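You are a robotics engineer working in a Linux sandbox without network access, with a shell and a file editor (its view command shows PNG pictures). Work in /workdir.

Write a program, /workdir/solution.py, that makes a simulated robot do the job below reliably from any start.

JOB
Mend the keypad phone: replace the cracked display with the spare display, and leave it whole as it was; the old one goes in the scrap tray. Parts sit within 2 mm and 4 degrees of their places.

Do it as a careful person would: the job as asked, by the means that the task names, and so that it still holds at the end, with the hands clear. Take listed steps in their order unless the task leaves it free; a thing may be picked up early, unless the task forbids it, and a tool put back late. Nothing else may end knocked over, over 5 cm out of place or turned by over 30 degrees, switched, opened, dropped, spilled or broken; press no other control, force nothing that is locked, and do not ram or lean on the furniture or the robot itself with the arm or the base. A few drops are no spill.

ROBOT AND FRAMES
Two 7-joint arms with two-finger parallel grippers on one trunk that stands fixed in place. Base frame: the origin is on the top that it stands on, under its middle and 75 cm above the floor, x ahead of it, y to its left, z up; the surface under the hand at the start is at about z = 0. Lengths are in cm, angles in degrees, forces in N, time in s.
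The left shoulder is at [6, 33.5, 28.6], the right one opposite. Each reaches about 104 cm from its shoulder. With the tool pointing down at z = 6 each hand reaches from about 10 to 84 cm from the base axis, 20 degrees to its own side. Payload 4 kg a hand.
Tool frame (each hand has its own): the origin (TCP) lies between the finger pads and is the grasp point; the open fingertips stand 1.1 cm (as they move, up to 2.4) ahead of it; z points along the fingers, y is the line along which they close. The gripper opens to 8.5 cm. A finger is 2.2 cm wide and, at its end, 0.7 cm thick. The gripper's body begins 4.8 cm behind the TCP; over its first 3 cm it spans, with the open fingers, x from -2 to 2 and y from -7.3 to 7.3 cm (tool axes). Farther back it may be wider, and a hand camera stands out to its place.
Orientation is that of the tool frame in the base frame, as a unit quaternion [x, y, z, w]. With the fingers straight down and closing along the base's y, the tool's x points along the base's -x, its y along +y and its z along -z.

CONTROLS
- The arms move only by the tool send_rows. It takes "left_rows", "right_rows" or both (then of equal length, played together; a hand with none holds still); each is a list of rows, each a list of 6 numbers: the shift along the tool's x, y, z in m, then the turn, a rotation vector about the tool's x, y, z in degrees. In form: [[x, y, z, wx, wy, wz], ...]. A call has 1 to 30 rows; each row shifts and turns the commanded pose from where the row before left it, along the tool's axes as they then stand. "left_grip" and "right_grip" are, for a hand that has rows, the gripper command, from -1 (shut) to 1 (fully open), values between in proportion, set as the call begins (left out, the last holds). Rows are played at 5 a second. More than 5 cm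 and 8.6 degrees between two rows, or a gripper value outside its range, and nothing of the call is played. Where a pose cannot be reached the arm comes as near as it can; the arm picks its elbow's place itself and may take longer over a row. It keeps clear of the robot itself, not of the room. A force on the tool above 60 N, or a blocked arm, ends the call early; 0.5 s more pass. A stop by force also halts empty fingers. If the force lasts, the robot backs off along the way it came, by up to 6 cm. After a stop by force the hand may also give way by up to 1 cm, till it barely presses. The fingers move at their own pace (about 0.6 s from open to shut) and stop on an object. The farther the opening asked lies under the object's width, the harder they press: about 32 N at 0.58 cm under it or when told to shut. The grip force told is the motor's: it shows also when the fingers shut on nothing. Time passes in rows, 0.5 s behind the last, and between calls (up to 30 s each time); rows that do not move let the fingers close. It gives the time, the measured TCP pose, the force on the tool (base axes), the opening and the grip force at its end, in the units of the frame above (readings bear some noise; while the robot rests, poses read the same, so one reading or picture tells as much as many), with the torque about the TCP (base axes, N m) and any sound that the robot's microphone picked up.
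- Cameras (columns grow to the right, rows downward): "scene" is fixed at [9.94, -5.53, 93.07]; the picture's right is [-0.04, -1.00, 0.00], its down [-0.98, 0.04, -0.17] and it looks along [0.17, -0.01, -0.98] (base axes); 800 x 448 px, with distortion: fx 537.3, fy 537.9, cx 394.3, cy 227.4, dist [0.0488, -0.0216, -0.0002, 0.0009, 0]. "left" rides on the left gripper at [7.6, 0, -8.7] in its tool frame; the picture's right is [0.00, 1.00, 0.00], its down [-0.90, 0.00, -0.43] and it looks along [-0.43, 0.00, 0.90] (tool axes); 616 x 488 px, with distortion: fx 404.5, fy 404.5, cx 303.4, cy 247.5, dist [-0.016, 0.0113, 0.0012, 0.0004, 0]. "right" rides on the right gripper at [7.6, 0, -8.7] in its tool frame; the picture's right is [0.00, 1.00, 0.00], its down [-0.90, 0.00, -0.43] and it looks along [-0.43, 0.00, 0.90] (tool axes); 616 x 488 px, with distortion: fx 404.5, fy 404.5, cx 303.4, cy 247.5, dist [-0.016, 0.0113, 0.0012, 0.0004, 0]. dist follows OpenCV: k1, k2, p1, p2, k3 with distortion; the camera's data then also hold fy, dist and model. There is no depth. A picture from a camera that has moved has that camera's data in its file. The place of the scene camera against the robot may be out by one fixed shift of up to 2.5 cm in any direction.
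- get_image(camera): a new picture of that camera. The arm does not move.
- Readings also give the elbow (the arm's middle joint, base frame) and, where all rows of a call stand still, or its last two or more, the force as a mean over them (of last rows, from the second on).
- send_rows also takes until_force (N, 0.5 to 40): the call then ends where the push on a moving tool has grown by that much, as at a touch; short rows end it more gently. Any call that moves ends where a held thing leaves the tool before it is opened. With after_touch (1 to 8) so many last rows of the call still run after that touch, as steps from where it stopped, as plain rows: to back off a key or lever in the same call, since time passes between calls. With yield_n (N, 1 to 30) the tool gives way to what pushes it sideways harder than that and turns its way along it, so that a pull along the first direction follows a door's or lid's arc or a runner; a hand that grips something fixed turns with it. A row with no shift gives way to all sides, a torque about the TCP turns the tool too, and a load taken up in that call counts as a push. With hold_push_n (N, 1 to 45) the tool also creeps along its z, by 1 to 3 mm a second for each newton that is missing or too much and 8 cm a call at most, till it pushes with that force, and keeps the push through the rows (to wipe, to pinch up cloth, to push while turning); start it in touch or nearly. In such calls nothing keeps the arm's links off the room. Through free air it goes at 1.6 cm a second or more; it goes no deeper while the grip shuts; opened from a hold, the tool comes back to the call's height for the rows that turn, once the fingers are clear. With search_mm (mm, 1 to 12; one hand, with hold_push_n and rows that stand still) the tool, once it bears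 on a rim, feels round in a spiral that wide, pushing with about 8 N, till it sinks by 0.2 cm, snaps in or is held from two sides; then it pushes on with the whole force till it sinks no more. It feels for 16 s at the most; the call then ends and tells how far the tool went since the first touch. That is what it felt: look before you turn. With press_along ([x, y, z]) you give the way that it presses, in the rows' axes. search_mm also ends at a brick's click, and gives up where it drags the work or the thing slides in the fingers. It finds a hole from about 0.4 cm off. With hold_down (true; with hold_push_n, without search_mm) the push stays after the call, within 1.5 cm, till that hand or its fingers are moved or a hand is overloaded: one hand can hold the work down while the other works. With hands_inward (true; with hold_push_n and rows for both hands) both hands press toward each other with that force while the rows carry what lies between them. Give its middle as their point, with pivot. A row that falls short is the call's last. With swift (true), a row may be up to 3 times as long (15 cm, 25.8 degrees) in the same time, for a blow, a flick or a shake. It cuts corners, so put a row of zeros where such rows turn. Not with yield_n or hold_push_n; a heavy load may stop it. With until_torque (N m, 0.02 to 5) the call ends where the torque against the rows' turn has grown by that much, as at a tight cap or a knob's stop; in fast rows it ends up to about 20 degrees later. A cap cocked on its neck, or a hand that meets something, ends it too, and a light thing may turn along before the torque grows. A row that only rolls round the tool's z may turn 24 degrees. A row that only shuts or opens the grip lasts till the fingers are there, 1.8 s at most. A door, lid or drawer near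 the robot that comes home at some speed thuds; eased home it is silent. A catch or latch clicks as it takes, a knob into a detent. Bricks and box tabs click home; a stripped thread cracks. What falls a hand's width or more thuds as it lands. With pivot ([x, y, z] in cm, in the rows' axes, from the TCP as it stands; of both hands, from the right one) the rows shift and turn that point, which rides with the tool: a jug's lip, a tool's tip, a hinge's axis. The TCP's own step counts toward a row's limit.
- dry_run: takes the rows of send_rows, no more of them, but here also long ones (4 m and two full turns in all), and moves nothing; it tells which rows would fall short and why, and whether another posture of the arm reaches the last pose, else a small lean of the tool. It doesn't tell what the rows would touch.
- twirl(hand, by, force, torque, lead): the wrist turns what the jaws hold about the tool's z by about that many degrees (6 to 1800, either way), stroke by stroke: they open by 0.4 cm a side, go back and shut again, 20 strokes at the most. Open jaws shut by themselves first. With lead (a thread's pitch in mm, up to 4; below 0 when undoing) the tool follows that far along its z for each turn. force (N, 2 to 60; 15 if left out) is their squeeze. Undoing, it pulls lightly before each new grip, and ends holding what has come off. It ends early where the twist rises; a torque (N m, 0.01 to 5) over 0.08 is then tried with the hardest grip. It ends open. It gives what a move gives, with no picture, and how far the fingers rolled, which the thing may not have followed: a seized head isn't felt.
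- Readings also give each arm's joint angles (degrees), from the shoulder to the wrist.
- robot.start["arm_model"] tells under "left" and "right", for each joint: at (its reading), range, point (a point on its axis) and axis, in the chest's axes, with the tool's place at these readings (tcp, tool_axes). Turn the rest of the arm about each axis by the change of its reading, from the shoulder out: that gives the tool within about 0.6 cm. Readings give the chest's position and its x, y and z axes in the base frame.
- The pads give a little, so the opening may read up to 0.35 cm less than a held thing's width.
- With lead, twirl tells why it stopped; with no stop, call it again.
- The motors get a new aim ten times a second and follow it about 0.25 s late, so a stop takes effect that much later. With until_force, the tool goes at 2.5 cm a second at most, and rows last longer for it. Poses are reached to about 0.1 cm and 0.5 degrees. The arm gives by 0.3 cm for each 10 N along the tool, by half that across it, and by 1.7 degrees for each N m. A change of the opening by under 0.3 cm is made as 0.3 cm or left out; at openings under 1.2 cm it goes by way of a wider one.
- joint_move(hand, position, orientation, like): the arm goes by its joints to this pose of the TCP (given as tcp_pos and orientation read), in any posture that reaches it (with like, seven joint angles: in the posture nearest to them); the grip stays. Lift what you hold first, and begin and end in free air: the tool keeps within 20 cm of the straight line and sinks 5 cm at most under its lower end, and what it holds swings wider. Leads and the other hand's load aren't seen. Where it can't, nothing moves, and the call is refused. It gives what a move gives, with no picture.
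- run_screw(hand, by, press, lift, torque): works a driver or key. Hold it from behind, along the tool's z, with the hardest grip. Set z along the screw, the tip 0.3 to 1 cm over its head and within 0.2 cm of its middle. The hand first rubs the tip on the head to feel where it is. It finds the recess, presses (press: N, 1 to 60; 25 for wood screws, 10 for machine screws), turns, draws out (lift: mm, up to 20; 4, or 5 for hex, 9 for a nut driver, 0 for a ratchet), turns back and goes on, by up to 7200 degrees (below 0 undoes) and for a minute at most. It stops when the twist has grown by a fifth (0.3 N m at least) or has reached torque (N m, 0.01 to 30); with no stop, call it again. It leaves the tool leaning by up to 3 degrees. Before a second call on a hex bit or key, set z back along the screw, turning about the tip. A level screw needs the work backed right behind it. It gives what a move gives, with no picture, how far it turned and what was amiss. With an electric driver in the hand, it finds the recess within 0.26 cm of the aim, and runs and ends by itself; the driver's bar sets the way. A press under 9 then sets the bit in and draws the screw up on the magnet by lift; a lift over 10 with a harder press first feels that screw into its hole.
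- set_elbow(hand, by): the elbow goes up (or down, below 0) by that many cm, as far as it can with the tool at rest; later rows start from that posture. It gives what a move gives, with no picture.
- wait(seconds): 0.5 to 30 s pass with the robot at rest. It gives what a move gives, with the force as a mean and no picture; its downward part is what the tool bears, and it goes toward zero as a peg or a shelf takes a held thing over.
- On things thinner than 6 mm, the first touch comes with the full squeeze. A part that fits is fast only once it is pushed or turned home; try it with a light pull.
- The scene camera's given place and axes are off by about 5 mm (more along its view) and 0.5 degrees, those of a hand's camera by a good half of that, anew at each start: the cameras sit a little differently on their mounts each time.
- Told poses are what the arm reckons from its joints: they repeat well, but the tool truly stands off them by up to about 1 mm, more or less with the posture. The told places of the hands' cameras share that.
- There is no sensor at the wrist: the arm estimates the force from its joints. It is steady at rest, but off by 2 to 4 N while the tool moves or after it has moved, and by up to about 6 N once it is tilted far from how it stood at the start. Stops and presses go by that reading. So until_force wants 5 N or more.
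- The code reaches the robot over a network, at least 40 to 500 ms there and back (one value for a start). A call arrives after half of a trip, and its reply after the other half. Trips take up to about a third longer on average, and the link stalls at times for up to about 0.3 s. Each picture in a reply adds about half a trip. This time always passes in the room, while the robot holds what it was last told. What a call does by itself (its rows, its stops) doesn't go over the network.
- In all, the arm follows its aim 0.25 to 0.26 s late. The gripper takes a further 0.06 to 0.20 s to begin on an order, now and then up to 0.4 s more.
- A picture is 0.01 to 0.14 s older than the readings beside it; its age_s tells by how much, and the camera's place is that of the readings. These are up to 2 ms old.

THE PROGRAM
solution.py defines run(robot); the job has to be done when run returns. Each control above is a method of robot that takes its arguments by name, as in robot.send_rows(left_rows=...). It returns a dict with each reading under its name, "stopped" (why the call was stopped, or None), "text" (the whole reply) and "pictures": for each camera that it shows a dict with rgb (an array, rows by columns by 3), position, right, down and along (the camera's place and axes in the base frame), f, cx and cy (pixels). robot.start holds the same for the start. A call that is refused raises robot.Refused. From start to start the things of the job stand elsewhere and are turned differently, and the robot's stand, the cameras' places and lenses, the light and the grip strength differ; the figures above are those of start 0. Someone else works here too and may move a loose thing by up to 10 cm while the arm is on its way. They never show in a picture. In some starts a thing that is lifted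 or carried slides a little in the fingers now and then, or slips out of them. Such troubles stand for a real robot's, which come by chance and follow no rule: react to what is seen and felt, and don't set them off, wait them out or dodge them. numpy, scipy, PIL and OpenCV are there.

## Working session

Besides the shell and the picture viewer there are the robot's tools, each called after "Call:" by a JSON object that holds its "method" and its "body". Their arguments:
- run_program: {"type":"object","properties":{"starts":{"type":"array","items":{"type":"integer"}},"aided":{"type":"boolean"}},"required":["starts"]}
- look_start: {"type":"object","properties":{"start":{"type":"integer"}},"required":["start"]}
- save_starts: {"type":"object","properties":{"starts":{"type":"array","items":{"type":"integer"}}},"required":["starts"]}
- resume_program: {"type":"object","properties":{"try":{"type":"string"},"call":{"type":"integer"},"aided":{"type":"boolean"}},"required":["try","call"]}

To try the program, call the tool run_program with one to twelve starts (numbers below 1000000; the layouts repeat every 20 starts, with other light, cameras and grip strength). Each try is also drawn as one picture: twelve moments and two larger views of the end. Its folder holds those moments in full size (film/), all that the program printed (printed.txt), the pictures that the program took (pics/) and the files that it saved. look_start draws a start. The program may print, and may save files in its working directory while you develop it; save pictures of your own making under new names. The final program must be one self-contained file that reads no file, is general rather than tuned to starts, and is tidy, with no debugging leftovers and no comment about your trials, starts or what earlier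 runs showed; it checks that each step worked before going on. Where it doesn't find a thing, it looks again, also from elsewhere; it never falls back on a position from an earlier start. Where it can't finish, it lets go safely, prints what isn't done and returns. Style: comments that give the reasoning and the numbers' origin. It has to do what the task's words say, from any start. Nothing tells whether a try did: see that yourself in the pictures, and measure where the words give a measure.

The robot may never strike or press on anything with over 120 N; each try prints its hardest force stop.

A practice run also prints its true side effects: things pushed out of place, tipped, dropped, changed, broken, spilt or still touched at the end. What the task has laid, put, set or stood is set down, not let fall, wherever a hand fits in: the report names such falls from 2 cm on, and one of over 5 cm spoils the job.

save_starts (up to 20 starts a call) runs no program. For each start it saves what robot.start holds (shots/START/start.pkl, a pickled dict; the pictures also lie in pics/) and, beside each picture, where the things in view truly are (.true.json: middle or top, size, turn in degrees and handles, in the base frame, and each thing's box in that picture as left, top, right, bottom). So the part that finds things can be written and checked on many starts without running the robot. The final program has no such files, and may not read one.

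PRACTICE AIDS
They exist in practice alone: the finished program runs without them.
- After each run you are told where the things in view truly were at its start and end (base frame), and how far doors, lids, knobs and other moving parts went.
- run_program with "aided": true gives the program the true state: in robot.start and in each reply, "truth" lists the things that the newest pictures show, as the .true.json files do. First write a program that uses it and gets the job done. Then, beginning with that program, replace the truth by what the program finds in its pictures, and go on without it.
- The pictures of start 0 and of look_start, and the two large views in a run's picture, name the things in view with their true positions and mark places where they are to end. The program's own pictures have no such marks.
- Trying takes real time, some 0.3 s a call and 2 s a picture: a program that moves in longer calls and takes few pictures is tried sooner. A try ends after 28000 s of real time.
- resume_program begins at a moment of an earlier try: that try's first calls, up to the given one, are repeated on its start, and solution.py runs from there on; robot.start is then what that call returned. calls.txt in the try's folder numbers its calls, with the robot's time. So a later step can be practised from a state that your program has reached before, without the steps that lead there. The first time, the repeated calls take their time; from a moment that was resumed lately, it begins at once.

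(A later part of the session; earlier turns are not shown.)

```bash
cd /workdir && cat src/d_view.py src/e_hand.py
```

```text
# ------------------------------------------------------------------ finding things in a picture

class View:
    """One picture with its camera's pose, and which of its pixels are not hidden."""

    def __init__(self, picture, camera=None):
        if camera is None:
            camera = shift(*picture["position"])
            axes = np.column_stack([picture["right"], picture["down"], picture["along"]])
            camera[:3, :3] = Rotation.from_matrix(axes).as_matrix()
        self.picture, self.camera = picture, camera
        rgb = cv2.GaussianBlur(picture["rgb"].astype(np.float32), (0, 0), 0.6)
        # The grey table gives the camera's brightness and colour cast.
        value = rgb.max(axis=2)
        grey = (rgb.min(axis=2) > 0.72 * value) & (value > 0.5 * np.percentile(value, 95))
        self.rgb = rgb / np.median(rgb[grey], axis=0)
        self.free = np.ones(value.shape, np.float32)

    def project(self, points):
        local = carry(inverse(self.camera), points)
        depth = np.maximum(local[..., 2], 0.5)
        x, y = np.clip(local[..., 0] / depth, -2, 2), np.clip(local[..., 1] / depth, -2, 2)
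        k1, k2, p1, p2, k3 = self.picture["dist"]
        r2 = np.minimum(x * x + y * y, 1.2)
        scale = 1 + r2 * (k1 + r2 * (k2 + r2 * k3))
        x, y = (x * scale + 2 * p1 * x * y + p2 * (r2 + 2 * x * x),
                y * scale + 2 * p2 * x * y + p1 * (r2 + 2 * y * y))
        return np.stack([self.picture["f"] * x + self.picture["cx"],
                         self.picture["fy"] * y + self.picture["cy"]], axis=-1)

    def hide(self, points):
        """Leave out the pixels behind a convex body, from now on."""
        cv2.fillConvexPoly(self.free, cv2.convexHull(self.project(points).round().astype(np.int32)), 0)

    def sample(self, pixels):
        """The colours at a 2-d array of pixels, and which of them can be seen."""
        pixels = pixels.astype(np.float32)
        return (cv2.remap(self.rgb, pixels, None, cv2.INTER_CUBIC, borderMode=cv2.BORDER_REPLICATE),
                cv2.remap(self.free, pixels, None, cv2.INTER_NEAREST) > 0.5)

    def plan(self, frame, half_x, half_y, cell):
        """The plane z = 0 of a frame as seen from straight above; rows follow x, columns y."""
        xs, ys = (cell * np.arange(-round(half / cell), round(half / cell) + 1) for half in (half_x, half_y))
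        grid = np.stack([*np.meshgrid(xs, ys, indexing="ij"), np.zeros((len(xs), len(ys)))], axis=-1)
        return self.sample(self.project(carry(frame, grid)))


def match_edges(view, model, pose, reach):
    """For each edge point in sight: its place, the way across it in the picture, where along
    that way the picture has such an edge (within reach, px), and how clear that edge is."""
    edges = model.edges
    eye = carry(inverse(pose), view.camera[:3, 3])
    places = edges[:, :3].copy()
    places[:, 2] -= edges[:, 9] * (np.sum((eye - places) * edges[:, 6:9], axis=1) > 0)
    pixels = view.project(carry(pose, places))
    along = view.project(carry(pose, places + 0.05 * edges[:, 3:6])) - pixels
    along /= np.linalg.norm(along, axis=1, keepdims=True) + 1e-9
    across = along[:, ::-1] * [1, -1]
    outward = view.project(carry(pose, places + 0.05 * edges[:, 6:9])) - pixels
    across *= np.sign(np.sum(across * outward, axis=1, keepdims=True))

    steps = np.arange(-reach - 2.5, reach + 2.6, 0.5)
    line = pixels[:, None] + steps[:, None] * across[:, None]
    rgb, seen = view.sample(line)
    rgb = (rgb + sum(view.sample(line + 1.5 * way * along[:, None])[0] for way in (-1, 1))) / 3
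    shares, rows = colour_shares(rgb), np.arange(len(edges))
    inner, outer = shares[edges[:, 10].astype(int), rows], shares[edges[:, 11].astype(int), rows]
    outer = np.where(edges[:, 11:] == COLOURS.index("any"), 1 - 0.6 * inner, outer)
    # An edge is a peak of the colour's slope, with the right colours 2 px to either side.
    slope = np.linalg.norm(rgb[:, 5:-3] - rgb[:, 3:-5], axis=2)
    contrast = slope / (rgb[:, 4:-4].mean(axis=2) + 0.2)
    clear = contrast / (contrast + 0.08) * (0.15 + 0.85 * inner[:, :-8]) * (0.15 + 0.85 * outer[:, 8:])
    before, here, after = slope[:, :-2], slope[:, 1:-1], slope[:, 2:]
    peak = (here > before) & (here >= after) & seen[:, 1:-9] & seen[:, 9:-1]
    clear = clear[:, 1:-1] * peak
    best = np.argmax(clear * np.exp(-0.5 * (steps[5:-5] / max(reach, 1)) ** 2), axis=1)
    before, here, after = before[rows, best], here[rows, best], after[rows, best]
    offset = steps[5:-5][best] + 0.25 * np.clip((after - before) / (2 * here - before - after + 1e-9), -1, 1)
    middle = len(steps) // 2
    shown = seen[:, middle - 4] & seen[:, middle + 4]
    return (places[shown], across[shown], (np.sum(pixels * across, axis=1) + offset)[shown],
            clear[rows, best][shown])


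def match_spots(view, model, pose):
    """Matches like those of edges: each bright spot's centroid gives one across and one along the picture."""
    spots = model.spots
    steps = np.linspace(-1, 1, 21)
    grid = np.stack([*np.meshgrid(steps, steps), np.zeros((21, 21))], axis=-1).reshape(-1, 3)
    window = spots[:, None, :3] + grid * np.c_[spots[:, 3:5], np.zeros(len(spots))][:, None]
    rgb, seen = view.sample(view.project(carry(pose, window)))
    value = rgb[np.arange(len(spots)), :, spots[:, 5].astype(int)]
    low, high = np.percentile(value, [15, 98], axis=1, keepdims=True)
    weight = ramp((value - low) / (high - low + 1e-6), 0.25, 0.75)
    centroids = np.sum(weight[..., None] * window, axis=1) / (weight.sum(axis=1, keepdims=True) + 1e-9)
    clear = ramp((high / (low + 0.05))[:, 0], 1.2, 1.7)
    shown = seen.all(axis=1)
    return (np.repeat(spots[shown, :3], 2, axis=0), np.tile(np.eye(2), (shown.sum(), 1)),
            view.project(carry(pose, centroids[shown])).ravel(), np.repeat(clear[shown], 2))


class Fit:
    """A model's pose in a picture, with the shares of it that are in sight and that match."""

    NUDGES = [move(*(0.01 * axis)) for move in (shift, turn) for axis in np.eye(3)]
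    SPOT_WORTH = 3.0    # a spot averages over about as many pixels as three edge points

    def __init__(self, view, model, guess, spread, reaches=(9, 6, 4, 3, 2)):
        """spread: how far the pose may be from the guess, along and about its own axes."""
        self.pose, self.sight, self.match = guess, 0.0, 0.0
        for reach in reaches:
            places, ways, found, clear = match_edges(view, model, self.pose, reach)
            worth = np.ones(len(found))
            if len(model.spots):
                spots = match_spots(view, model, self.pose)
                places, ways, found, clear = map(np.concatenate, zip((places, ways, found, clear), spots))
                worth = np.append(worth, np.full(len(spots[2]), self.SPOT_WORTH))
            if len(found) < 12:
                return

            def misses(pose):
                return np.sum(view.project(carry(pose, places)) * ways, axis=1) - found

            # Least squares that trust a match the less the farther it misses.
            for slack in (reach / 1.5, reach / 3, reach / 4):
                miss = misses(self.pose)
                slopes = np.column_stack([(misses(self.pose @ nudge) - miss) / 0.01 for nudge in self.NUDGES])
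                weight = worth * clear / (1 + (miss / slack) ** 2) ** 2
                strayed = inverse(guess) @ self.pose
                strayed, hold = np.append(strayed[:3, 3], angles(strayed)), 1 / np.square(spread)
                step = -np.linalg.solve(slopes.T @ (slopes * weight[:, None]) + np.diag(hold),
                                        slopes.T @ (weight * miss) + hold * strayed)
                self.pose = self.pose @ shift(*step[:3]) @ turn(*step[3:])
        self.sight = worth.sum() / (len(model.edges) + 2 * self.SPOT_WORTH * len(model.spots))
        # Lengthwise edges also match a pose that is off lengthwise, so the worse direction counts.
        hit = worth * ramp(clear, 0.03, 0.15) * ramp(abs(misses(self.pose)), model.slack, model.slack / 2)
        ends = view.project(carry(self.pose, [[0, 0, 0], [1, 0, 0]]))
        lengthwise = abs(ways @ (ends[1] - ends[0])) > 0.7 * np.linalg.norm(ends[1] - ends[0])
        self.match = min(hit[group].sum() / (worth[group].sum() + 1) for group in (lengthwise, ~lengthwise))
        if len(model.patches):
            rgb, seen = view.sample(view.project(carry(self.pose, model.patches[:, :3]))[None])
            shares = colour_shares(rgb)[model.patches[:, 3].astype(int), 0, np.arange(len(model.patches))]
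            self.match *= ramp((shares[seen[0]].sum() + 0.5) / (seen.sum() + 1), 0.1, 0.5)


def scan(view, model, guess, radius, swing, count):
    """The likeliest poses in the plane of a guess, within a radius and a swing in yaw of it."""
    size = np.hypot(model.length, model.width) / 2
    cell = max(0.1, radius / 150, size / 60)
    margin, span = int(1.3 * size / cell) + 3, int(radius / cell)
    half = (margin + span) * cell
    rgb, seen = view.plan(guess, half, half, cell / 2)
    rgb, seen = cv2.GaussianBlur(rgb, (0, 0), 0.9)[::2, ::2], seen[::2, ::2]
    shares = colour_shares(rgb)
    slope_x, slope_y = np.gradient(rgb, axis=(0, 1)) / (rgb.mean(axis=2, keepdims=True) + 0.2)
    layers = {}

    def layer(inner, outer=None, way=None):
        """How well each cell shows a colour, or an edge that faces one of 16 ways.  Hidden cells count a little."""
        if (inner, outer, way) not in layers:
            score = shares[inner]
            if way is not None:
                x, y = np.cos(way * np.pi / 8), np.sin(way * np.pi / 8)
                contrast = np.maximum(np.linalg.norm(x * slope_x + y * slope_y, axis=2)
                                      - 0.7 * np.linalg.norm(y * slope_x - x * slope_y, axis=2), 0)
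                beyond = 1 - 0.6 * score if COLOURS[outer] == "any" else shares[outer]
                aside = np.round([1.3 * x, 1.3 * y]).astype(int)
                score = (contrast / (contrast + 0.05) * (0.15 + 0.85 * np.roll(score, aside, (0, 1)))
                         * (0.15 + 0.85 * np.roll(beyond, -aside, (0, 1))))
                score = cv2.blur(cv2.dilate(score.astype(np.float32), np.ones((3, 3))), (3, 3))
            layers[inner, outer, way] = np.where(seen, score, 0.25).astype(np.float32)
        return layers[inner, outer, way]

    edges, patches = model.edges[::1 + len(model.edges) // 70], model.patches
    eye = carry(inverse(guess), view.camera[:3, 3])
    stride = np.degrees(2 * cell / size)
    best, best_yaw = np.zeros((2, 2 * span + 1, 2 * span + 1), np.float32)
    for yaw in stride * np.arange(-int(swing / stride), int(swing / stride) + 1):
        places = carry(turn(z=yaw), np.vstack([edges[:, :3], patches[:, :3]]))
        places += (eye - places) * (places[:, 2:] / (places[:, 2:] - eye[2]))    # as seen on the plane
        cells = np.clip(np.round(places[:, :2] / cell).astype(int) + margin, 0, 2 * margin)
        ways = np.round((np.arctan2(edges[:, 7], edges[:, 6]) + np.radians(yaw)) * 8 / np.pi).astype(int) % 16
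        keys = [*zip(*edges[:, 10:].astype(int).T, ways), *zip(patches[:, 3].astype(int))]
        total = np.zeros_like(best)
        for (row, column), key in zip(cells, keys):
            total += layer(*key)[row:row + len(best), column:column + len(best)]
        best_yaw[total > best] = yaw
        best = np.maximum(best, total)
    poses = []
    while len(poses) < count and best.max() > 0:
        row, column = np.unravel_index(best.argmax(), best.shape)
        poses.append(guess @ shift((row - span) * cell, (column - span) * cell) @ turn(z=best_yaw[row, column]))
        cv2.circle(best, (int(column), int(row)), int(0.3 * size / cell), 0, -1)
    return poses


GOOD_MATCH = 0.62   # a right pose matches 0.75 to 1, a wrong one about 0.5 or less
LEVEL = (1, 1, 0.3, 0.5, 0.5, 10)       # spreads for a thing that lies flat at about the guessed height
LOOSE = (1, 1, 1, 15, 15, 10)           # and for one that may lie anyhow


def find(view, model, guess, radius, swing, spread=LOOSE, sight=0.45, rises=(0,), accept=None):
    """The model's pose near a guess (or that much higher), or None."""
    def fitted(seeds, **options):
        fits = [Fit(view, model, seed, spread, **options) for seed in seeds]
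        return [fit for fit in fits if fit.sight > sight and (accept is None or accept(view, fit.pose))]

    def rank(fit):
        return fit.match + 0.2 * fit.sight

    count = 1 if radius < 1 else 3
    seeds = [scan(view, model, shift(z=rise) @ guess, radius, swing, count) for rise in rises]
    fits = fitted(sum(seeds, []))
    if radius < 3:      # where the guess is good, a short reach keeps the fit off the neighbours' edges
        fits += fitted([guess, seeds[0][0]], reaches=(3, 2, 2))
    fits.sort(key=rank, reverse=True)
    if spread is LOOSE and not (fits and fits[0].match > 0.75):
        # A thing that leans, or lies higher or lower than guessed, looks stretched in the guess's plane.
        planes = []
        for centre in [fit.pose for fit in fits[:1] if fit.match > 0.25] + [poses[0] for poses in seeds]:
            sightline = view.camera[:3, 3] - centre[:3, 3]
            planes += [centre @ turn(*lean) for lean in ((0, 15), (0, -15), (15, 0), (-15, 0))]
            planes += [shift(*(sightline * step)) @ centre for step in (-0.06, 0.06)]
        fits += fitted(scan(view, model, plane, 0.9, 10, 1)[0] for plane in planes)
    fits.sort(key=rank, reverse=True)
    note("    find", [f"{f.match:.2f}/{f.sight:.2f}" for f in fits[:3]], view=view, model=model, fits=fits)  #D
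    return fits[0].pose if fits and fits[0].match > GOOD_MATCH else None


def crack_share(view, pose):
    """The share of a display's screen that thin bright lines cover."""
    rgb, seen = view.plan(pose @ shift(0.15), 1.6, 1.3, 0.04)
    lines = cv2.morphologyEx(rgb.max(axis=2), cv2.MORPH_TOPHAT, np.ones((9, 9)))
    return np.sum((lines > 0.12) & seen) / (seen.sum() + 1)


def is_bare(view, pose, half_x, half_y):
    """Whether a rectangle is in sight and of one even colour; soft shadows don't count."""
    rgb, seen = view.plan(pose, half_x, half_y, 0.1)
    rgb = np.log(cv2.GaussianBlur(rgb, (0, 0), 1.5).clip(0) + 0.1)
    return seen.all() and np.linalg.norm(np.gradient(rgb, axis=(0, 1)), axis=0).max() < 0.04


# ------------------------------------------------------------------ the hand

class Trouble(Exception):
    """A step went wrong; another attempt may put it right."""


DOWN = turn(y=180)      # fingers straight down, closing along y, the camera on the robot's side
OPEN = 8.5
TOUCH = 6.0             # the arm's force reading is off by up to 4 N while it moves


def tip_reach(width):
    """How far the fingertips stand ahead of the TCP at an opening (measured by touching the table)."""
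    return np.interp(width, [0, 2, 3.6, 4.2, 5, 6, 7, OPEN], [2.44, 2.44, 2.32, 2.25, 2.11, 1.92, 1.66, 1.1])


def apart(a, b):
    """The distance and the angle between two poses."""
    between = inverse(a) @ b
    return np.linalg.norm(between[:3, 3]), np.linalg.norm(angles(between))


class Hand:
    def __init__(self, robot, side):
        self.robot, self.side = robot, side
        self.outward = 1 if side == "left" else -1
        self.shoulder = np.array([6.0, 33.5 * self.outward])
        self.load = None        # the part that it holds
        self.hold = None        # and that part's pose in the tool frame
        self.read(robot.start)
        self.aim = self.tool    # the commanded pose, from which the next rows go on
        self.mount = inverse(self.tool) @ View(robot.start["pictures"][side]).camera
        self.calibrated = False

    def read(self, reply):
        self.tool = shift(*reply[self.side + "_tcp_pos"])
        self.tool[:3, :3] = Rotation.from_quat(reply[self.side + "_orientation"]).as_matrix()
        self.width = reply[self.side + "_grip_width"]
        self.squeeze = reply[self.side + "_finger_force"]
        self.force = np.array(reply[self.side + "_ft_force"])
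        self.stopped = reply["stopped"] or ""
        if self.stopped:
            self.aim = self.tool
        if self.load and not self.grips(self.load):
            part, self.load = self.load, None
            part.pose, part.sure = self.tool @ self.hold, False
            raise Trouble(f"the {part.name} slipped out of the fingers")

    def grips(self, part):
        """Empty fingers close on to the opening asked, and stop pressing."""
        return self.squeeze > 5 and self.width > part.width - 0.4

    def send(self, rows, **options):
        try:
            self.read(self.robot.send_rows(**{self.side + "_rows": rows}, **options))
        except self.robot.Refused as refusal:
            raise Trouble(f"a move was refused: {refusal}")

    def rows(self, target, step):
        """A straight way to a target; a row may go 5 cm and 8.6 degrees."""
        way = inverse(self.aim) @ target
        distance, angle = apart(self.aim, target)
        count = max(1, int(np.ceil(distance / step)), int(np.ceil(angle / 8)))
        spin = angles(way) / count
        return [[*map(float, carry(turn(*(-i * spin)), way[:3, 3]) / count / 100), *map(float, spin)]
                for i in range(count)]

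    def move(self, target, step=4.0, touch=None, width=None):
        """One go toward a target; with touch, it ends at that much added force.  Tells if it was stopped."""
        options = {} if touch is None else {"until_force": touch}
        if width is not None:
            options[self.side + "_grip"] = 2 * width / OPEN - 1
        dbg = show(inverse(self.aim) @ target)  #D
        rows, self.aim = self.rows(target, step), target
        for first in range(0, len(rows), 30):
            self.send(rows[first:first + 30], **options)
            note("      mv", dbg, "err", show(inverse(target) @ self.tool), self.force, "STOP" * bool(self.stopped))  #D
            if self.stopped:
                note("    stopped:", self.stopped[-70:], self.tool[:3, 3], self.force) if "as much" not in self.stopped else 0  #D
                return True
        # The arm ends up to 0.6 mm and 0.25 degrees off its aim, differently each time; correcting
        # all of that would only make it hunt.  Where it ends far off, the aim has been set back to it.
        distance, angle = apart(target, self.tool)
        way, share = inverse(target) @ self.tool, 1.0 if distance > 0.2 or angle > 1 else 0.3
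        self.aim = target @ shift(*(share * way[:3, 3])) @ turn(*(share * angles(way)))
        return False

    def go(self, target, step=4.0, within=0.3, width=None):
        """Move through free air and make sure of arriving."""
        for _ in range(4):
            stopped = self.move(target, step, width=width)
            distance, angle = apart(self.tool, target)
            if distance < within and angle < 2:
                return
            if stopped and "left the tool" not in self.stopped:
                break
        if distance > 0.4 or angle > 2:
            raise Trouble(f"the hand ended {distance:.1f} cm and {angle:.0f} degrees short of its aim")

    def set_width(self, width):
        self.send([[0.0] * 6], **{self.side + "_grip": 2 * width / OPEN - 1})

    def out_of_ring(self, pose, nearest, farthest):
        """The level way by which a pose lies outside a ring round the shoulder."""
        way = pose[:2, 3] - self.shoulder
        return way * (1 - np.clip(np.linalg.norm(way), nearest, farthest) / np.linalg.norm(way))

    def in_ring(self, pose):
        """Upright and near the table, the hand gets to within 23 to 69.5 of its shoulder; 1 is kept in hand."""
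        return not self.out_of_ring(pose, 24, 68.5).any()

    def reaches(self, target):
        try:
            return "every row" in self.robot.dry_run(**{self.side + "_rows": self.rows(target, 4.0)[:30]})["text"]
        except self.robot.Refused:
            return False

    def lifted(self, pose, floor, width=OPEN):
        """A tool pose, raised as far as needed for the fingertips and the load to be above a floor."""
        width = min(width, self.width)
        points = block((-1.1, 1.1), (-width / 2 - 0.7, width / 2 + 0.7), [tip_reach(width)])
        if self.load:
            points = np.vstack([points, carry(self.hold, self.load.model.corners())])
        return shift(z=max(0.0, floor - carry(pose, points)[:, 2].min())) @ pose

    def rise(self, floor, width=OPEN, step=4.0):
        above = self.lifted(self.tool, floor, width)
        if apart(self.tool, above)[0] > 0.15:
            self.go(above, step)

    def travel(self, target, floor, width=None):
        """Up, then across to a target (or to above it), keeping over a floor; the opening changes on the way."""
        narrowest = OPEN if width is None else width
        self.rise(floor, narrowest)
        self.go(self.lifted(target, floor, narrowest), width=width)

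    def enter(self):
        """To a place high over the work, from where the way to either is clear of the own shoulder."""
        self.go(shift(30, 10 * self.outward, 28) @ DOWN, within=1)

    def park(self):
        """The arms don't avoid each other, so the idle one waits far out on its own side."""
        self.go(shift(28, 52 * self.outward, 38) @ turn(z=40 * self.outward) @ DOWN, within=1)

    def look(self):
        picture = self.robot.get_image(camera=self.side)["pictures"][self.side]
        view = View(picture, self.tool @ self.mount)
        tip, half = tip_reach(self.width), self.width / 2
        for side in (-1, 1):        # the pads, and the links behind them
            view.hide(carry(self.tool, block((-1.13, 1.13), side * (half + np.array([0, 0.8])), (tip, tip - 3.8))))
            view.hide(carry(self.tool, np.vstack([
                block((-0.8, 0.8), side * (half + np.array([0.3, 1.6])), [tip - 1]),
                block((-1.7, 1.1), side * (half + np.array([0.3, 3.2])), [tip - 6])])))
        note(view=view, hand=self)  #D
        return view

    def seen_mount(self, view):
        """The camera sits up to 7 mm off its told place.  A picture of the open fingers tells where."""
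        view = View(view.picture, view.camera)
        fit = Fit(view, FINGERS, self.tool, (0.5, 0.5, 0.5, 0.1, 0.1, 0.1), (24, 16, 10, 6, 4, 3, 2))
        note("  calibrate", show(inverse(self.tool) @ fit.pose), round(fit.match, 2))  #D
        return inverse(fit.pose) @ view.camera if fit.match > 0.4 else None
```

```bash
cd /workdir && cat src/f_job.py
```

```text
# ------------------------------------------------------------------ the job

class Part:
    def __init__(self, name, model, seat, width, opening, depth, play, presser=None, accept=None):
        self.name, self.model = name, model
        self.held_model = model                     # its looks in the grip
        self.accept = accept                        # tells it from its look-alike
        self.seat = shift(seat[0], 0, seat[1])      # its pose on the board
        self.width, self.opening = width, opening   # where it is gripped, and the opening that goes round it
        self.depth = depth                          # how far under its top the fingertips go
        self.play = play                            # how far to a side it can lie on its seat
        self.presser = presser                      # if it snaps on: the opening that puts a fingertip on each side
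        self.pose, self.sure = None, False          # where it was last, and whether it should still be there
        self.state = "seated"                       # or "stowed", or "astray" from its grip till it is either
        self.heights = None                         # of its corners over the seat, as first seen in the phone
        self.misses = 0                             # failed grips in a row

    def grip(self, along=0.0, deeper=0.0):
        """The tool's pose in the part's frame while it holds it."""
        return shift(along, 0, tip_reach(self.width) - self.depth - deeper) @ DOWN

    def room(self, pose):
        """Its outline at a pose, with half of the gap that a finger needs to either side."""
        return outline(pose, self.model.length / 2 + 0.3, self.model.width / 2 + 0.7)

    def offset(self, pose):
        """For a pose in the phone's frame: its worst corner's sideways miss of the seat, and each corner's height."""
        corners = self.model.corners()[1::2]
        errors = carry(inverse(self.seat) @ pose, corners) - corners
        return abs(errors[:, :2]).max(), errors[:, 2]


def outline(pose, half_x, half_y):
    corners = [(half_x, half_y, 0), (half_x, -half_y, 0), (-half_x, -half_y, 0), (-half_x, half_y, 0)]
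    return carry(pose, corners)[:, :2].astype(np.float32)


CRACKED = 0.03          # cracks cover about a tenth of the broken screen
PROUD = 0.065           # a part on its seat's rim stands 1 mm high, one that has not snapped 1.4 mm
BOARD_HEIGHT = 1.95     # over the table
CARRY, HOVER = 3.3, 4.2     # the phone's keys, the highest things about, are 2.7 high; a fall from here is short
ATTEMPTS = 9
# Points on the table to look at, one after the other, for a thing that is not where it was.
OUTLOOKS = [(28, 0), (26, 18), (26, -20), (38, 10), (38, -16), (16, 8), (16, -12), (30, 32)]


class Job:
    def __init__(self, robot):
        self.left, self.right = Hand(robot, "left"), Hand(robot, "right")
        self.hand = self.left       # the one at work
        # The keypad is held by its keys, just above its thin base; the displays at their very foot,
        # since the rounded fingertips ride over an edge that they overlap by less than 2 mm.
        self.cover = Part("cover", COVER, (0, 0.639), 5.0, 6.0, 0.62, 0.11, presser=4.2)
        self.keypad = Part("keypad", KEYPAD, (-2.606, 0.746), 3.7, 4.7, 0.36, 0.065)
        self.bezel = Part("bezel", BEZEL, (2.696, 0.443), 4.3, 5.1, 0.42, 0.09, presser=3.3)
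        self.cracked = Part("cracked display", DISPLAY, (2.68, 0.42), 3.6, 4.15, 0.52, 0.06,
                            accept=lambda view, pose: crack_share(view, pose) > CRACKED)
        self.spare = Part("spare display", DISPLAY, (2.68, 0.42), 3.6, 4.4, 0.42, 0.06,
                          accept=lambda view, pose: crack_share(view, pose) < CRACKED)
        self.spare.state = "stowed"
        self.stack = [self.spare, self.bezel, self.keypad, self.cover]      # the mended phone, from the bottom
        self.phone = self.mat = self.tray = None
        self.table = 0.0
        self.overviews = []     # pictures from high up, to tell bare places by
        self.taken = []         # places that turned out not to be free

    def steps(self):
        """Each step starts from however things are, and does nothing more where it is done already."""
        yield "find the phone, the mat and the tray", self.get_ready
        for part in self.stack[:0:-1]:
            yield f"take off the {part.name}", lambda part=part: self.take_off(part)
        yield "put the cracked display in the scrap tray", self.scrap
        for part in self.stack:
            yield f"fit the {part.name}", lambda part=part: self.put_in(part)

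    # ---- looking

    def ready_hand(self):
        """Looking for things wants an empty hand whose camera's place is known."""
        if self.hand.load:
            self.stow()
        mounts = []
        for point in [] if self.hand.calibrated else OUTLOOKS:
            mount = self.hand.seen_mount(self.overview(point, 32))
            if mount is not None:
                for other in mounts:
                    if apart(mount, other)[0] < 0.08:       # two pictures agree on it
                        self.hand.mount, self.hand.calibrated = (mount + other) / 2, True
                        return
                mounts.append(mount)
        if not self.hand.calibrated:
            raise Trouble("the fingers can't be made out")

    def choose_hand(self, pose):
        """The left hand does all that it can, so that one camera sees a part before and after.  The right
        one takes over close to the left shoulder, far from it, and past the left wrist's stop at -50 degrees."""
        hand = self.left if self.left.in_ring(pose) and yaw_of(pose) > -50 else self.right
        if hand is not self.hand:
            note("  CHANGE HANDS")  #D
            self.withdraw()
            self.hand.park()
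            self.hand = hand
            hand.enter()
            self.ready_hand()

    def overview(self, point, distance):
        """A picture of a point on the table from that far above, or from as near to there as is easy to reach."""
        # The camera is 7.6 short of the TCP and 8.7 over it; at 17 degrees the point shows above the fingers.
        # Beyond x = 38 stands the leaflet.
        hand = self.hand
        target = shift(min(point[0] + 7.6 - 0.3 * distance, 38), point[1], self.table + distance - 8.7) @ DOWN
        hand.rise(self.table + 8)
        hand.go(shift(*-hand.out_of_ring(target, 26, 61)) @ target, within=1, width=OPEN)
        self.overviews.append(hand.look())
        return self.overviews[-1]

    def seek(self, name, model, near, tops, **options):
        """Look for a thing: round where it was, from two heights, and then all over the table."""
        self.ready_hand()
        looks = [] if near is None else [(near[:2, 3], 19, 11), (near[:2, 3], 30, 18)]
        for point, distance, radius in looks + [(point, 32, 20) for point in OUTLOOKS]:
            pose = find(self.overview(point, distance), model, shift(*point, self.table), radius, 180,
                        rises=tops, **options)
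            if pose is not None and -0.7 < pose[2, 3] - self.table < 5 and tilt_of(pose) < 50:
                return pose
        raise Trouble(f"the {name} is nowhere to be seen")

    def seek_part(self, part):
        # It may lie on the table or the mat, on the ribs or the fixture's plate, or on the phone.
        tops = part.model.height + np.array([0.15, 1.05, 2.1])
        part.pose = self.seek(part.name, part.model, part.pose, tops, accept=part.accept)
        part.sure = True

    def seek_level(self, name, model, near):
        """A big flat thing seen in part can be mistaken, so it gets a second look from right above."""
        rough = self.seek(name, model, near, [model.height], spread=LEVEL, sight=0.25)
        return levelled(self.seek(name, model, rough, [model.height], spread=LEVEL, sight=0.5))

    def locate(self, part):
        """Bring an open hand over a part and measure where it lies; gives the picture."""
        self.ready_hand()
        for _ in range(5):
            if not part.sure:
                self.seek_part(part)
            self.choose_hand(part.pose)
            top = carry(part.pose, part.model.corners())[:, 2].max()
            self.hand.travel(levelled(part.pose) @ part.grip(), max(self.table + HOVER, top + 1), part.opening)
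            view = self.hand.look()
            pose = find(view, part.model, part.pose, 2.0, 15, accept=part.accept)
            part.sure = pose is not None
            if part.sure:
                distance, angle = apart(pose, part.pose)
                part.pose = pose
                note("  located", part.name, show(pose), truth=part.name)  #D
                if distance < 0.6 and angle < 5:
                    return view
        raise Trouble(f"the {part.name} can't be made out from close by")

    def watch_load(self):
        """Measure how the held part lies in the fingers now; gives the picture."""
        hand = self.hand
        view = hand.look()
        pose = find(view, hand.load.held_model, hand.tool @ hand.hold, 0.9, 6)
        if pose is None:
            pose = find(view, hand.load.held_model, hand.tool @ hand.hold, 3.0, 30, rises=(0, -0.8))
        if pose is None:
            raise Trouble(f"the {hand.load.name} can't be made out in the fingers")
        hand.hold, hand.load.pose = inverse(hand.tool) @ pose, pose
        note("  hold", show(hand.load.grip() @ hand.hold), hand.width, truth=hand.load.name)  #D
        return view

    def watch_phone(self, view, part):
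        """Measure the phone in the picture that shows a part over it; gives the part's offset from its seat.

        The phone has a few mm of play in its fixture, so only the phone's own features will do."""
        for near, far, right, left in part.model.solids:
            view.hide(carry(part.pose, block((near, far), (right, left), (-part.model.height / 2, 0))))
        under = [other for other in (self.bezel, self.keypad) if other.state == "seated" and other is not part]
        model = draw_board(pads=self.keypad not in under)
        for other in under:
            model.add(other.model, other.seat)
        pose = find(view, model, levelled(self.phone), 0.7, 3, LEVEL, sight=0.15)
        if pose is None:
            raise Trouble(f"the phone can't be made out under the {part.name}")
        self.phone = pose
        note("  on phone", show(inverse(part.seat) @ inverse(pose) @ part.pose), "phone", show(pose))  #D
        return part.offset(inverse(pose) @ part.pose)

    def check_seat(self, part):
        """Look at a part that lies loose; gives its miss of the seat and how far its highest corner stands proud."""
        view = self.locate(part)
        if apart(part.pose, self.phone @ part.seat)[0] > 1:
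            return np.inf, np.inf
        miss, heights = self.watch_phone(view, part)
        note("  CHECK", part.name, round(miss, 3), heights - part.heights)  #D
        return miss, (heights - part.heights).max()

    # ---- picking up and setting down

    def pick(self, part):
        """Grip a part that has just been located, and lift it."""
        hand = self.hand
        # Small tilts are the fit's noise.  After a failed grip, try it a little elsewhere.
        pose = part.pose if tilt_of(part.pose) > 3 else levelled(part.pose)
        along, deeper = [(0, 0), (0, 0.07), (-0.2, 0), (0.2, 0.07)][part.misses % 4]
        grip = part.grip(along * part.model.length, deeper)
        part.misses += 1
        hand.go(pose @ shift(z=part.depth + 0.4) @ grip, step=1.0, within=0.15)
        hand.move(pose @ grip, step=0.12, touch=TOUCH)
        high = -(inverse(pose @ grip) @ hand.tool)[2, 3]
        note("  at grip", show(inverse(pose @ grip) @ hand.tool), bool(hand.stopped), hand.force)  #D
        if high > part.depth - 0.15:
            raise Trouble(f"a finger landed on something beside the {part.name}")
        hand.set_width(part.width - 0.75)       # 0.6 under its width gives the full squeeze
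        note("  gripped", hand.width, hand.squeeze, hand.force)  #D
        if not hand.grips(part) or hand.width > part.width + 0.3:
            hand.set_width(part.opening)
            raise Trouble(f"the fingers closed badly on the {part.name}")
        hand.load, hand.hold = part, inverse(hand.tool) @ part.pose
        part.state, part.misses = "astray", 0
        if part is self.keypad:
            part.held_model = draw_squeezed_keypad(hand.squeeze)
        hand.move(shift(z=1.0) @ hand.aim, step=0.25)       # slowly: a snapped part lets go with a jerk
        hand.rise(self.table + CARRY)
        self.watch_load()

    def fetch(self, part):
        if self.hand.load is not part:
            view = self.locate(part)
            if part.heights is None:        # the fit's own errors, up to 0.8 mm, are the same when it is put back
                part.heights = self.watch_phone(view, part)[1].clip(-0.08, 0.08)
                note("  first heights", part.heights)  #D
            self.pick(part)

    def release(self):
        part, self.hand.load = self.hand.load, None
        part.pose, part.sure = self.hand.tool @ self.hand.hold, True
        self.hand.set_width(part.opening)

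    def lower(self, target):
        """Lower the hand till its load rests; tells whether that was at the target's height."""
        hand = self.hand
        touched = hand.move(shift(z=0.5) @ target, step=0.4, touch=TOUCH)
        touched = touched or hand.move(shift(z=-0.6) @ target, step=0.12, touch=TOUCH)
        note("  lowered", touched, show(inverse(target) @ hand.tool), hand.force)  #D
        return touched and abs(hand.tool[2, 3] - target[2, 3]) < 0.3

    def free_place(self, part):
        """Where a part can wait: on the mat if there is room in reach, or else on the table by the phone."""
        # The ribs take three parts side by side; a short part lies across two ribs.
        rib_x = RIBS[1] if part is self.cover else (RIBS[1] + RIBS[2]) / 2
        grounds = [self.mat @ shift(rib_x, y, RIB_HEIGHT) for y in (5.2, -6.6, -0.9)]
        grounds += [self.mat @ shift(-5.5, y) for y in (5, 2, -1)]
        on_mat = len(grounds)
        level = shift(*self.phone[:2, 3], self.table) @ turn(z=yaw_of(self.phone))
        grounds += sorted((level @ shift(x, y) for x in range(-12, 9) for y in range(-20, 25)),
                          key=lambda pose: apart(pose, level)[0])
        blocked = [outline(level, 9.5, 4.5), outline(self.tray, 6.5, 6)] + self.taken    # the fixture, the tray
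        blocked += [other.room(other.pose) for other in self.stack + [self.cracked] if other is not part]
        for index, ground in enumerate(grounds):
            place = ground @ shift(z=part.model.height)
            if (not any(cv2.intersectConvexConvex(part.room(ground), other)[0] > 0 for other in blocked)
                    and (index < on_mat or any(is_bare(view, ground, part.model.length / 2 + 0.5, part.opening / 2 + 0.8)
                                               for view in self.overviews))
                    and self.hand.in_ring(place) and self.hand.reaches(place @ inverse(self.hand.hold))):
                return place
        raise Trouble(f"there is no free place for the {part.name}")

    def stow(self):
        """Set the held part down, away from the phone, and see where it lies."""
        hand, part = self.hand, self.hand.load
        place = self.free_place(part)
        hand.travel(place @ inverse(hand.hold), self.table + CARRY)
        self.watch_load()       # it may have slid on the way
        hand.travel(place @ inverse(hand.hold), self.table + CARRY)
        if not self.lower(place @ inverse(hand.hold)):
            self.taken.append(outline(place, 1, 1))
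            raise Trouble(f"the place for the {part.name} was not as expected")
        self.release()
        self.locate(part)
        part.state = "stowed"

    # ---- the steps

    def get_ready(self):
        if self.phone is not None:
            return
        # The hands start close over the standing leaflet (26.5 high): up first, then back.
        self.right.rise(33)
        self.right.park()
        self.left.rise(33)
        self.left.enter()
        self.seek_part(self.cover)
        self.mat = self.seek_level("parts mat", MAT, None)
        self.spare.pose = self.mat @ shift(-5.5, -4.5)      # the mat's stand for a spare part
        self.seek_part(self.spare)
        self.tray = self.seek_level("scrap tray", TRAY, None)
        self.locate(self.cover)
        self.phone = levelled(self.cover.pose) @ inverse(self.cover.seat)
        self.table = self.phone[2, 3] - BOARD_HEIGHT
        for part in (self.keypad, self.bezel, self.cracked):
            part.pose, part.sure = self.phone @ part.seat, True
        note("mat", show(self.mat), "tray", show(self.tray), "spare", show(self.spare.pose), "table", self.table)  #D

    def take_off(self, part):
        if part.state != "stowed":
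            self.fetch(part)
            self.stow()

    def scrap(self):
        part = self.cracked
        self.tray = self.seek_level("scrap tray", TRAY, self.tray)
        if part.state != "seated":
            self.seek_part(part)
            if self.in_tray(part):
                return
        self.fetch(part)
        self.spare.heights = part.heights
        for _ in range(4):
            self.hand.travel(self.tray_target(), self.table + CARRY)
            tray = find(self.watch_load(), TRAY, self.tray, 11, 90, LEVEL, sight=0.2)
            if tray is None:
                raise Trouble("the scrap tray is not where it was")
            shifted, self.tray = apart(tray, self.tray)[0], levelled(tray)
            if shifted < 1:
                break
        if not self.lower(self.tray_target()):
            raise Trouble("the display did not come to rest on the tray's floor")
        self.release()
        self.seek_part(part)
        if not self.in_tray(part):
            raise Trouble("the cracked display is not in the tray")

    def tray_target(self):
        """The tool's pose that has the held part on the tray's floor, 0.4 over the table."""
        hand = self.hand
        # Half turned along the arm, the hand keeps its camera clear of the other arm's foot.  Where the tray
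        # is too far or too near, it leans, so that the wrist (33 up the tool) stays within easy reach.
        x, y = self.tray[:2, 3] - hand.shoulder
        lean_x, lean_y = np.degrees(hand.out_of_ring(self.tray, 27, 66) / 33)
        place = shift(*self.tray[:2, 3], -10) @ turn(lean_y, -lean_x) @ turn(z=np.degrees(np.arctan2(y, x)) / 2)
        return hand.lifted(place @ inverse(hand.hold), self.table + 0.4)

    def in_tray(self, part):
        return abs(carry(inverse(self.tray) @ part.pose, part.model.corners())[:, :2]).max() < 5.5

    def put_in(self, part):
        """Bring a part onto its seat, from wherever it is, and see that it sits as low as at first."""
        for other in self.stack[:self.stack.index(part):-1]:
            self.take_off(other)
        miss = proud = np.inf
        if self.hand.load is not part:
            miss, proud = self.check_seat(part)
        if miss > part.play + 0.04 or proud > (0.3 if part.presser else PROUD):
            if self.hand.load is not part:
                self.pick(part)
            self.insert(part)
            miss, proud = self.check_seat(part)
        for force in (24, 32) if part.presser else ():
            if miss < part.play + 0.04 and PROUD < proud < 0.3:
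                self.press(part, force)
                miss, proud = self.check_seat(part)
        if miss > part.play + 0.04 or proud > PROUD:
            raise Trouble(f"the {part.name} is not down on its seat")
        part.state = "seated"
        if part is self.keypad:     # it serves as a mark for the cover, wherever in its play it has come to lie
            part.seat = levelled(inverse(self.phone) @ part.pose)

    def insert(self, part):
        """Set the held part into its seat, and let go."""
        hand = self.hand

        def over_seat(height):
            return self.phone @ part.seat @ shift(z=height) @ inverse(hand.hold)

        hand.travel(over_seat(0), self.table + CARRY)
        self.watch_phone(self.watch_load(), part)
        slid = part.grip() @ hand.hold
        if apart(slid, np.eye(4))[1] > 7 or abs(slid[0, 3]) > 0.25 * part.model.length or abs(slid[2, 3]) > 0.25:
            self.stow()
            raise Trouble(f"the {part.name} has slid in the fingers; it needs a new grip")
        for attempt in range(8):
            hand.move(over_seat(0.7), step=0.4, touch=8)
            if attempt == 0:
                self.watch_phone(self.watch_load(), part)
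                hand.move(over_seat(0.6), touch=8)
            # On a slow way straight down the arm keeps to its line within about 0.2 mm.
            hand.move(over_seat(-0.6), step=0.1, touch=TOUCH)
            miss, heights = self.watch_phone(self.watch_load(), part)
            note("  TOUCH", part.name, round(miss, 3), heights, bool(hand.stopped))  #D
            # A snap part rests 1.5 mm high.  Beside a display, the fingertips land first, on its seat's rim.
            if miss < 0.8 * part.play + 0.004 * attempt and heights.mean() < (0.55 if part is self.spare else 0.27):
                break
        else:
            raise Trouble(f"the {part.name} won't go onto its seat")
        if part.presser:
            hand.move(shift(z=-1.4) @ hand.aim, step=0.1, touch=24 if part is self.cover else 18)
            note("  pushed", show(inverse(self.phone @ part.seat) @ hand.tool @ hand.hold))  #D
        self.release()

    def press(self, part, force):
        """Press a part home with a fingertip on each of its sides."""
        hand = self.hand
        top = levelled(part.pose) @ shift(z=tip_reach(part.presser)) @ DOWN
        hand.go(shift(z=0.6) @ top, step=1.0, width=part.presser)
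        hand.move(shift(z=-2.0) @ top, step=0.1, touch=force)
        note("  pressed", force, show(inverse(self.phone @ part.seat) @ hand.tool @ shift(z=tip_reach(hand.width)) @ DOWN))  #D

    # ---- the end

    def put_away(self):
        if self.hand.load:
            self.stow()

    def let_go(self):
        """The last resort for a part that is still held: straight down till it rests."""
        if self.hand.load:
            self.hand.move(shift(z=-6) @ self.hand.aim, step=0.15, touch=TOUCH)
            self.release()

    def withdraw(self):
        self.hand.rise(self.table + 8)
        self.hand.enter()


def run(robot):
    job = Job(robot)
    steps = list(job.steps())
    done, failures = 0, [0] * len(steps)
    while done < len(steps) and max(failures) < ATTEMPTS:
        name, step = steps[done]
        note("STEP", name)  #D
        try:
            step()
            done += 1
        except Trouble as trouble:
            print(f"{name}: {trouble}")
            failures[done] += 1
            if failures[done] % 3 == 0 and done > 0:    # the fault may lie with the part underneath
                done -= 1
    for step in (job.put_away, job.let_go, job.withdraw):
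        try:
            step()
        except Trouble as trouble:
            print(f"at the end: {trouble}")
    if done < len(steps):
        print("Not done:", "; ".join(name for name, _ in steps[failures.index(ATTEMPTS):]))
    else:
        print("The phone is whole again with the spare display, and the cracked one is in the scrap tray.")
```

```bash
cd /workdir && cat dev/build.sh dev/ed.py dev/use.py dev/v.py dev/resume.py; ls dev runs | head -150
```

```text
#!/bin/bash
cd /workdir
if [ "$1" = final ]; then cat src/[a-z]_*.py | grep -v '#D$' > solution.py; else cat src/[a-z]_*.py dev/dbg.py $1 > solution.py; fi
python3 -m py_compile solution.py && wc -l solution.py
def sub(f,a,b,n=1):
    f={'a':'src/a_head.py','b':'src/b_models.py','c':'src/c_things.py','d':'src/d_view.py','e':'src/e_hand.py','f':'src/f_job.py'}.get(f,f)
    s=open(f).read(); assert a in s,(f,a); open(f,'w').write(s.replace(a,b,n))
def between(f,a,b,new):
    f={'a':'src/a_head.py','b':'src/b_models.py','c':'src/c_things.py','d':'src/d_view.py','e':'src/e_hand.py','f':'src/f_job.py'}.get(f,f)
    s=open(f).read(); i=s.index(a); j=s.index(b,i) if b else len(s); open(f,'w').write(s[:i]+new+s[j:])
import sys,os,pickle,glob
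sys.path.insert(0,'/workdir/dev')
for f in sorted(glob.glob('/workdir/src/[a-z]_*.py')): exec(compile(open(f).read(),f,'exec'))
from sh import sheet
np.set_printoptions(precision=3,suppress=True,linewidth=200)
def load(r): return pickle.load(open(glob.glob(f'/workdir/runs/{r}*/shots.pkl')[0],'rb'))
def tool_of(s):
    T=shift(*s['tcp']); T[:3,:3]=s['R']; return T
def show(T): return np.r_[T[:3,3],angles(T)].round(3)
def overlay(view,items,sc=3,pad=25,crop=True):
    im=cv2.resize(view.picture['rgb'],None,fx=sc,fy=sc,interpolation=cv2.INTER_CUBIC); fr=cv2.resize(view.free,None,fx=sc,fy=sc,interpolation=cv2.INTER_NEAREST)
    im[fr<.5]=(im[fr<.5]*.7+np.array([0,0,70])).astype(np.uint8); allp=[]
    for m,T in items:
        if len(m.edges):
            pl,w,f,c=match_edges(view,m,T,2); px=view.project(carry(T,pl)); miss=(px*w).sum(1)-f
            for p,mm,cc in zip(px,miss,c): cv2.circle(im,tuple(((p+.5)*sc-.5).round().astype(int)),1+(sc>2),(0,255,255) if abs(mm)<.8 and cc>.1 else (255,0,255),-1)
            allp.append(px)
        if len(m.spots):
            px=view.project(carry(T,m.spots[:,:3])); allp.append(px)
            for p in px: cv2.circle(im,tuple(((p+.5)*sc-.5).round().astype(int)),2,(0,0,255),-1)
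    if crop and allp:
        a=np.vstack(allp)
        if len(a):
            lo=np.maximum(a.min(0)-pad,0).astype(int)*sc; hi=(a.max(0)+pad).astype(int)*sc; im=im[lo[1]:hi[1],lo[0]:hi[0]]
    return im
LASTF=[]
def note(*a,**k):
    if 'fits' in k: LASTF[:]=k['fits']
def hide_fingers(v,T,w):
    tip=float(np.interp(w,[0,2,3.6,4.2,5,6,7,8.5],[2.44,2.44,2.32,2.25,2.11,1.92,1.66,1.1])); h=w/2
    for sd in (-1,1):
        v.hide(carry(T,block((-1.15,1.15),(sd*(h-.03),sd*(h+.8)),(tip+.03,tip-3.8))))
        v.hide(carry(T,np.vstack([block((-1.0,1.0),(sd*(h+.3),sd*(h+1.7)),[tip-1]),block((-1.9,1.9),(sd*(h+.3),sd*(h+4)),[tip-6])])))
def rec(r):
    R=pickle.load(open(glob.glob(f'/workdir/runs/{r}*/rec.pkl')[0],'rb')); return R
def rview(e):
    v=View(e['pic'],e['camera']); h,w=v.free.shape
    v.free=np.unpackbits(e['free'])[:h*w].reshape(h,w).astype(np.float32); return v
def model_of(n):
    return globals()[n] if n!='PHONE' else draw_board(True)
# usage: v.py run k [k...]  -> /tmp/a.png with best fits overlaid
exec(open('/workdir/dev/use.py').read())
R=rec(sys.argv[1]); ims=[]
raw='raw' in sys.argv; full='full' in sys.argv
for k in [int(a) for a in sys.argv[2:] if a.lstrip('-').isdigit()]:
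    e=R[k]; v=rview(e)
    items=[(model_of(n),f[0][0]) for n,f in e['finds'] if f]
    print(k,[(n,show(f[0][0]),round(f[0][1],2)) for n,f in e['finds'] if f])
    if raw: ims.append(e['pic']['rgb'])
    else: ims.append(overlay(v,items,1 if full else 3,crop=not full))
sheet(ims,min(len(ims),2 if len(ims)<=4 else 3),1,'/tmp/a.png')

def resumed(robot):
    robot.start['pictures']=dict(robot.start.get('pictures') or {},**robot.get_image(camera='left')['pictures'])
    robot=Spy(robot); job=Job(robot); h=job.hand
    job.ready_hand()
    return job,h
def finish():
    open('log.txt','w').write('\n'.join(LOG)+'\n')
    for r in REC: r['free']=np.packbits(r['free'])
    pickle.dump(REC,open('rec.pkl','wb'))
dev:
ba.py
ba2.py
build.sh
cal.pkl
dbg.py
e1.py
e10.py
e11.py
e12.py
e13.py
e14.py
e2.py
e3.py
e4.py
e5.py
e6.py
e7.py
e8.py
e9.py
ed.py
f1.py
f2.py
f3.py
f4.py
f5.py
f6.py
f7.py
f8.py
g1.py
g2.py
g3.py
g4.py
g5.py
g6.py
geo.py
h1.py
h2.py
layouts.pkl
lib0.py
lib1.py
mont.py
par.json
r1.py
resume.py
sh.py
use.py
v.py
x1.py
x2.py
x3.py

runs:
002_start0
003_start0
004_start0
005_start0
006_start1
007_start1
008_start2
009_start0
010_start0
010_start1
010_start2
010_start3
011_start1
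012_start2
013_start2
014_start8
015_start0
016_start1
017_start1
018_start1
019_start1
020_start5
021_start0
021_start13
021_start19
021_start2
022_start0
023_start10
023_start19
023_start2
023_start8
024_start10
024_start11
024_start15
024_start24
024_start27
024_start8
```

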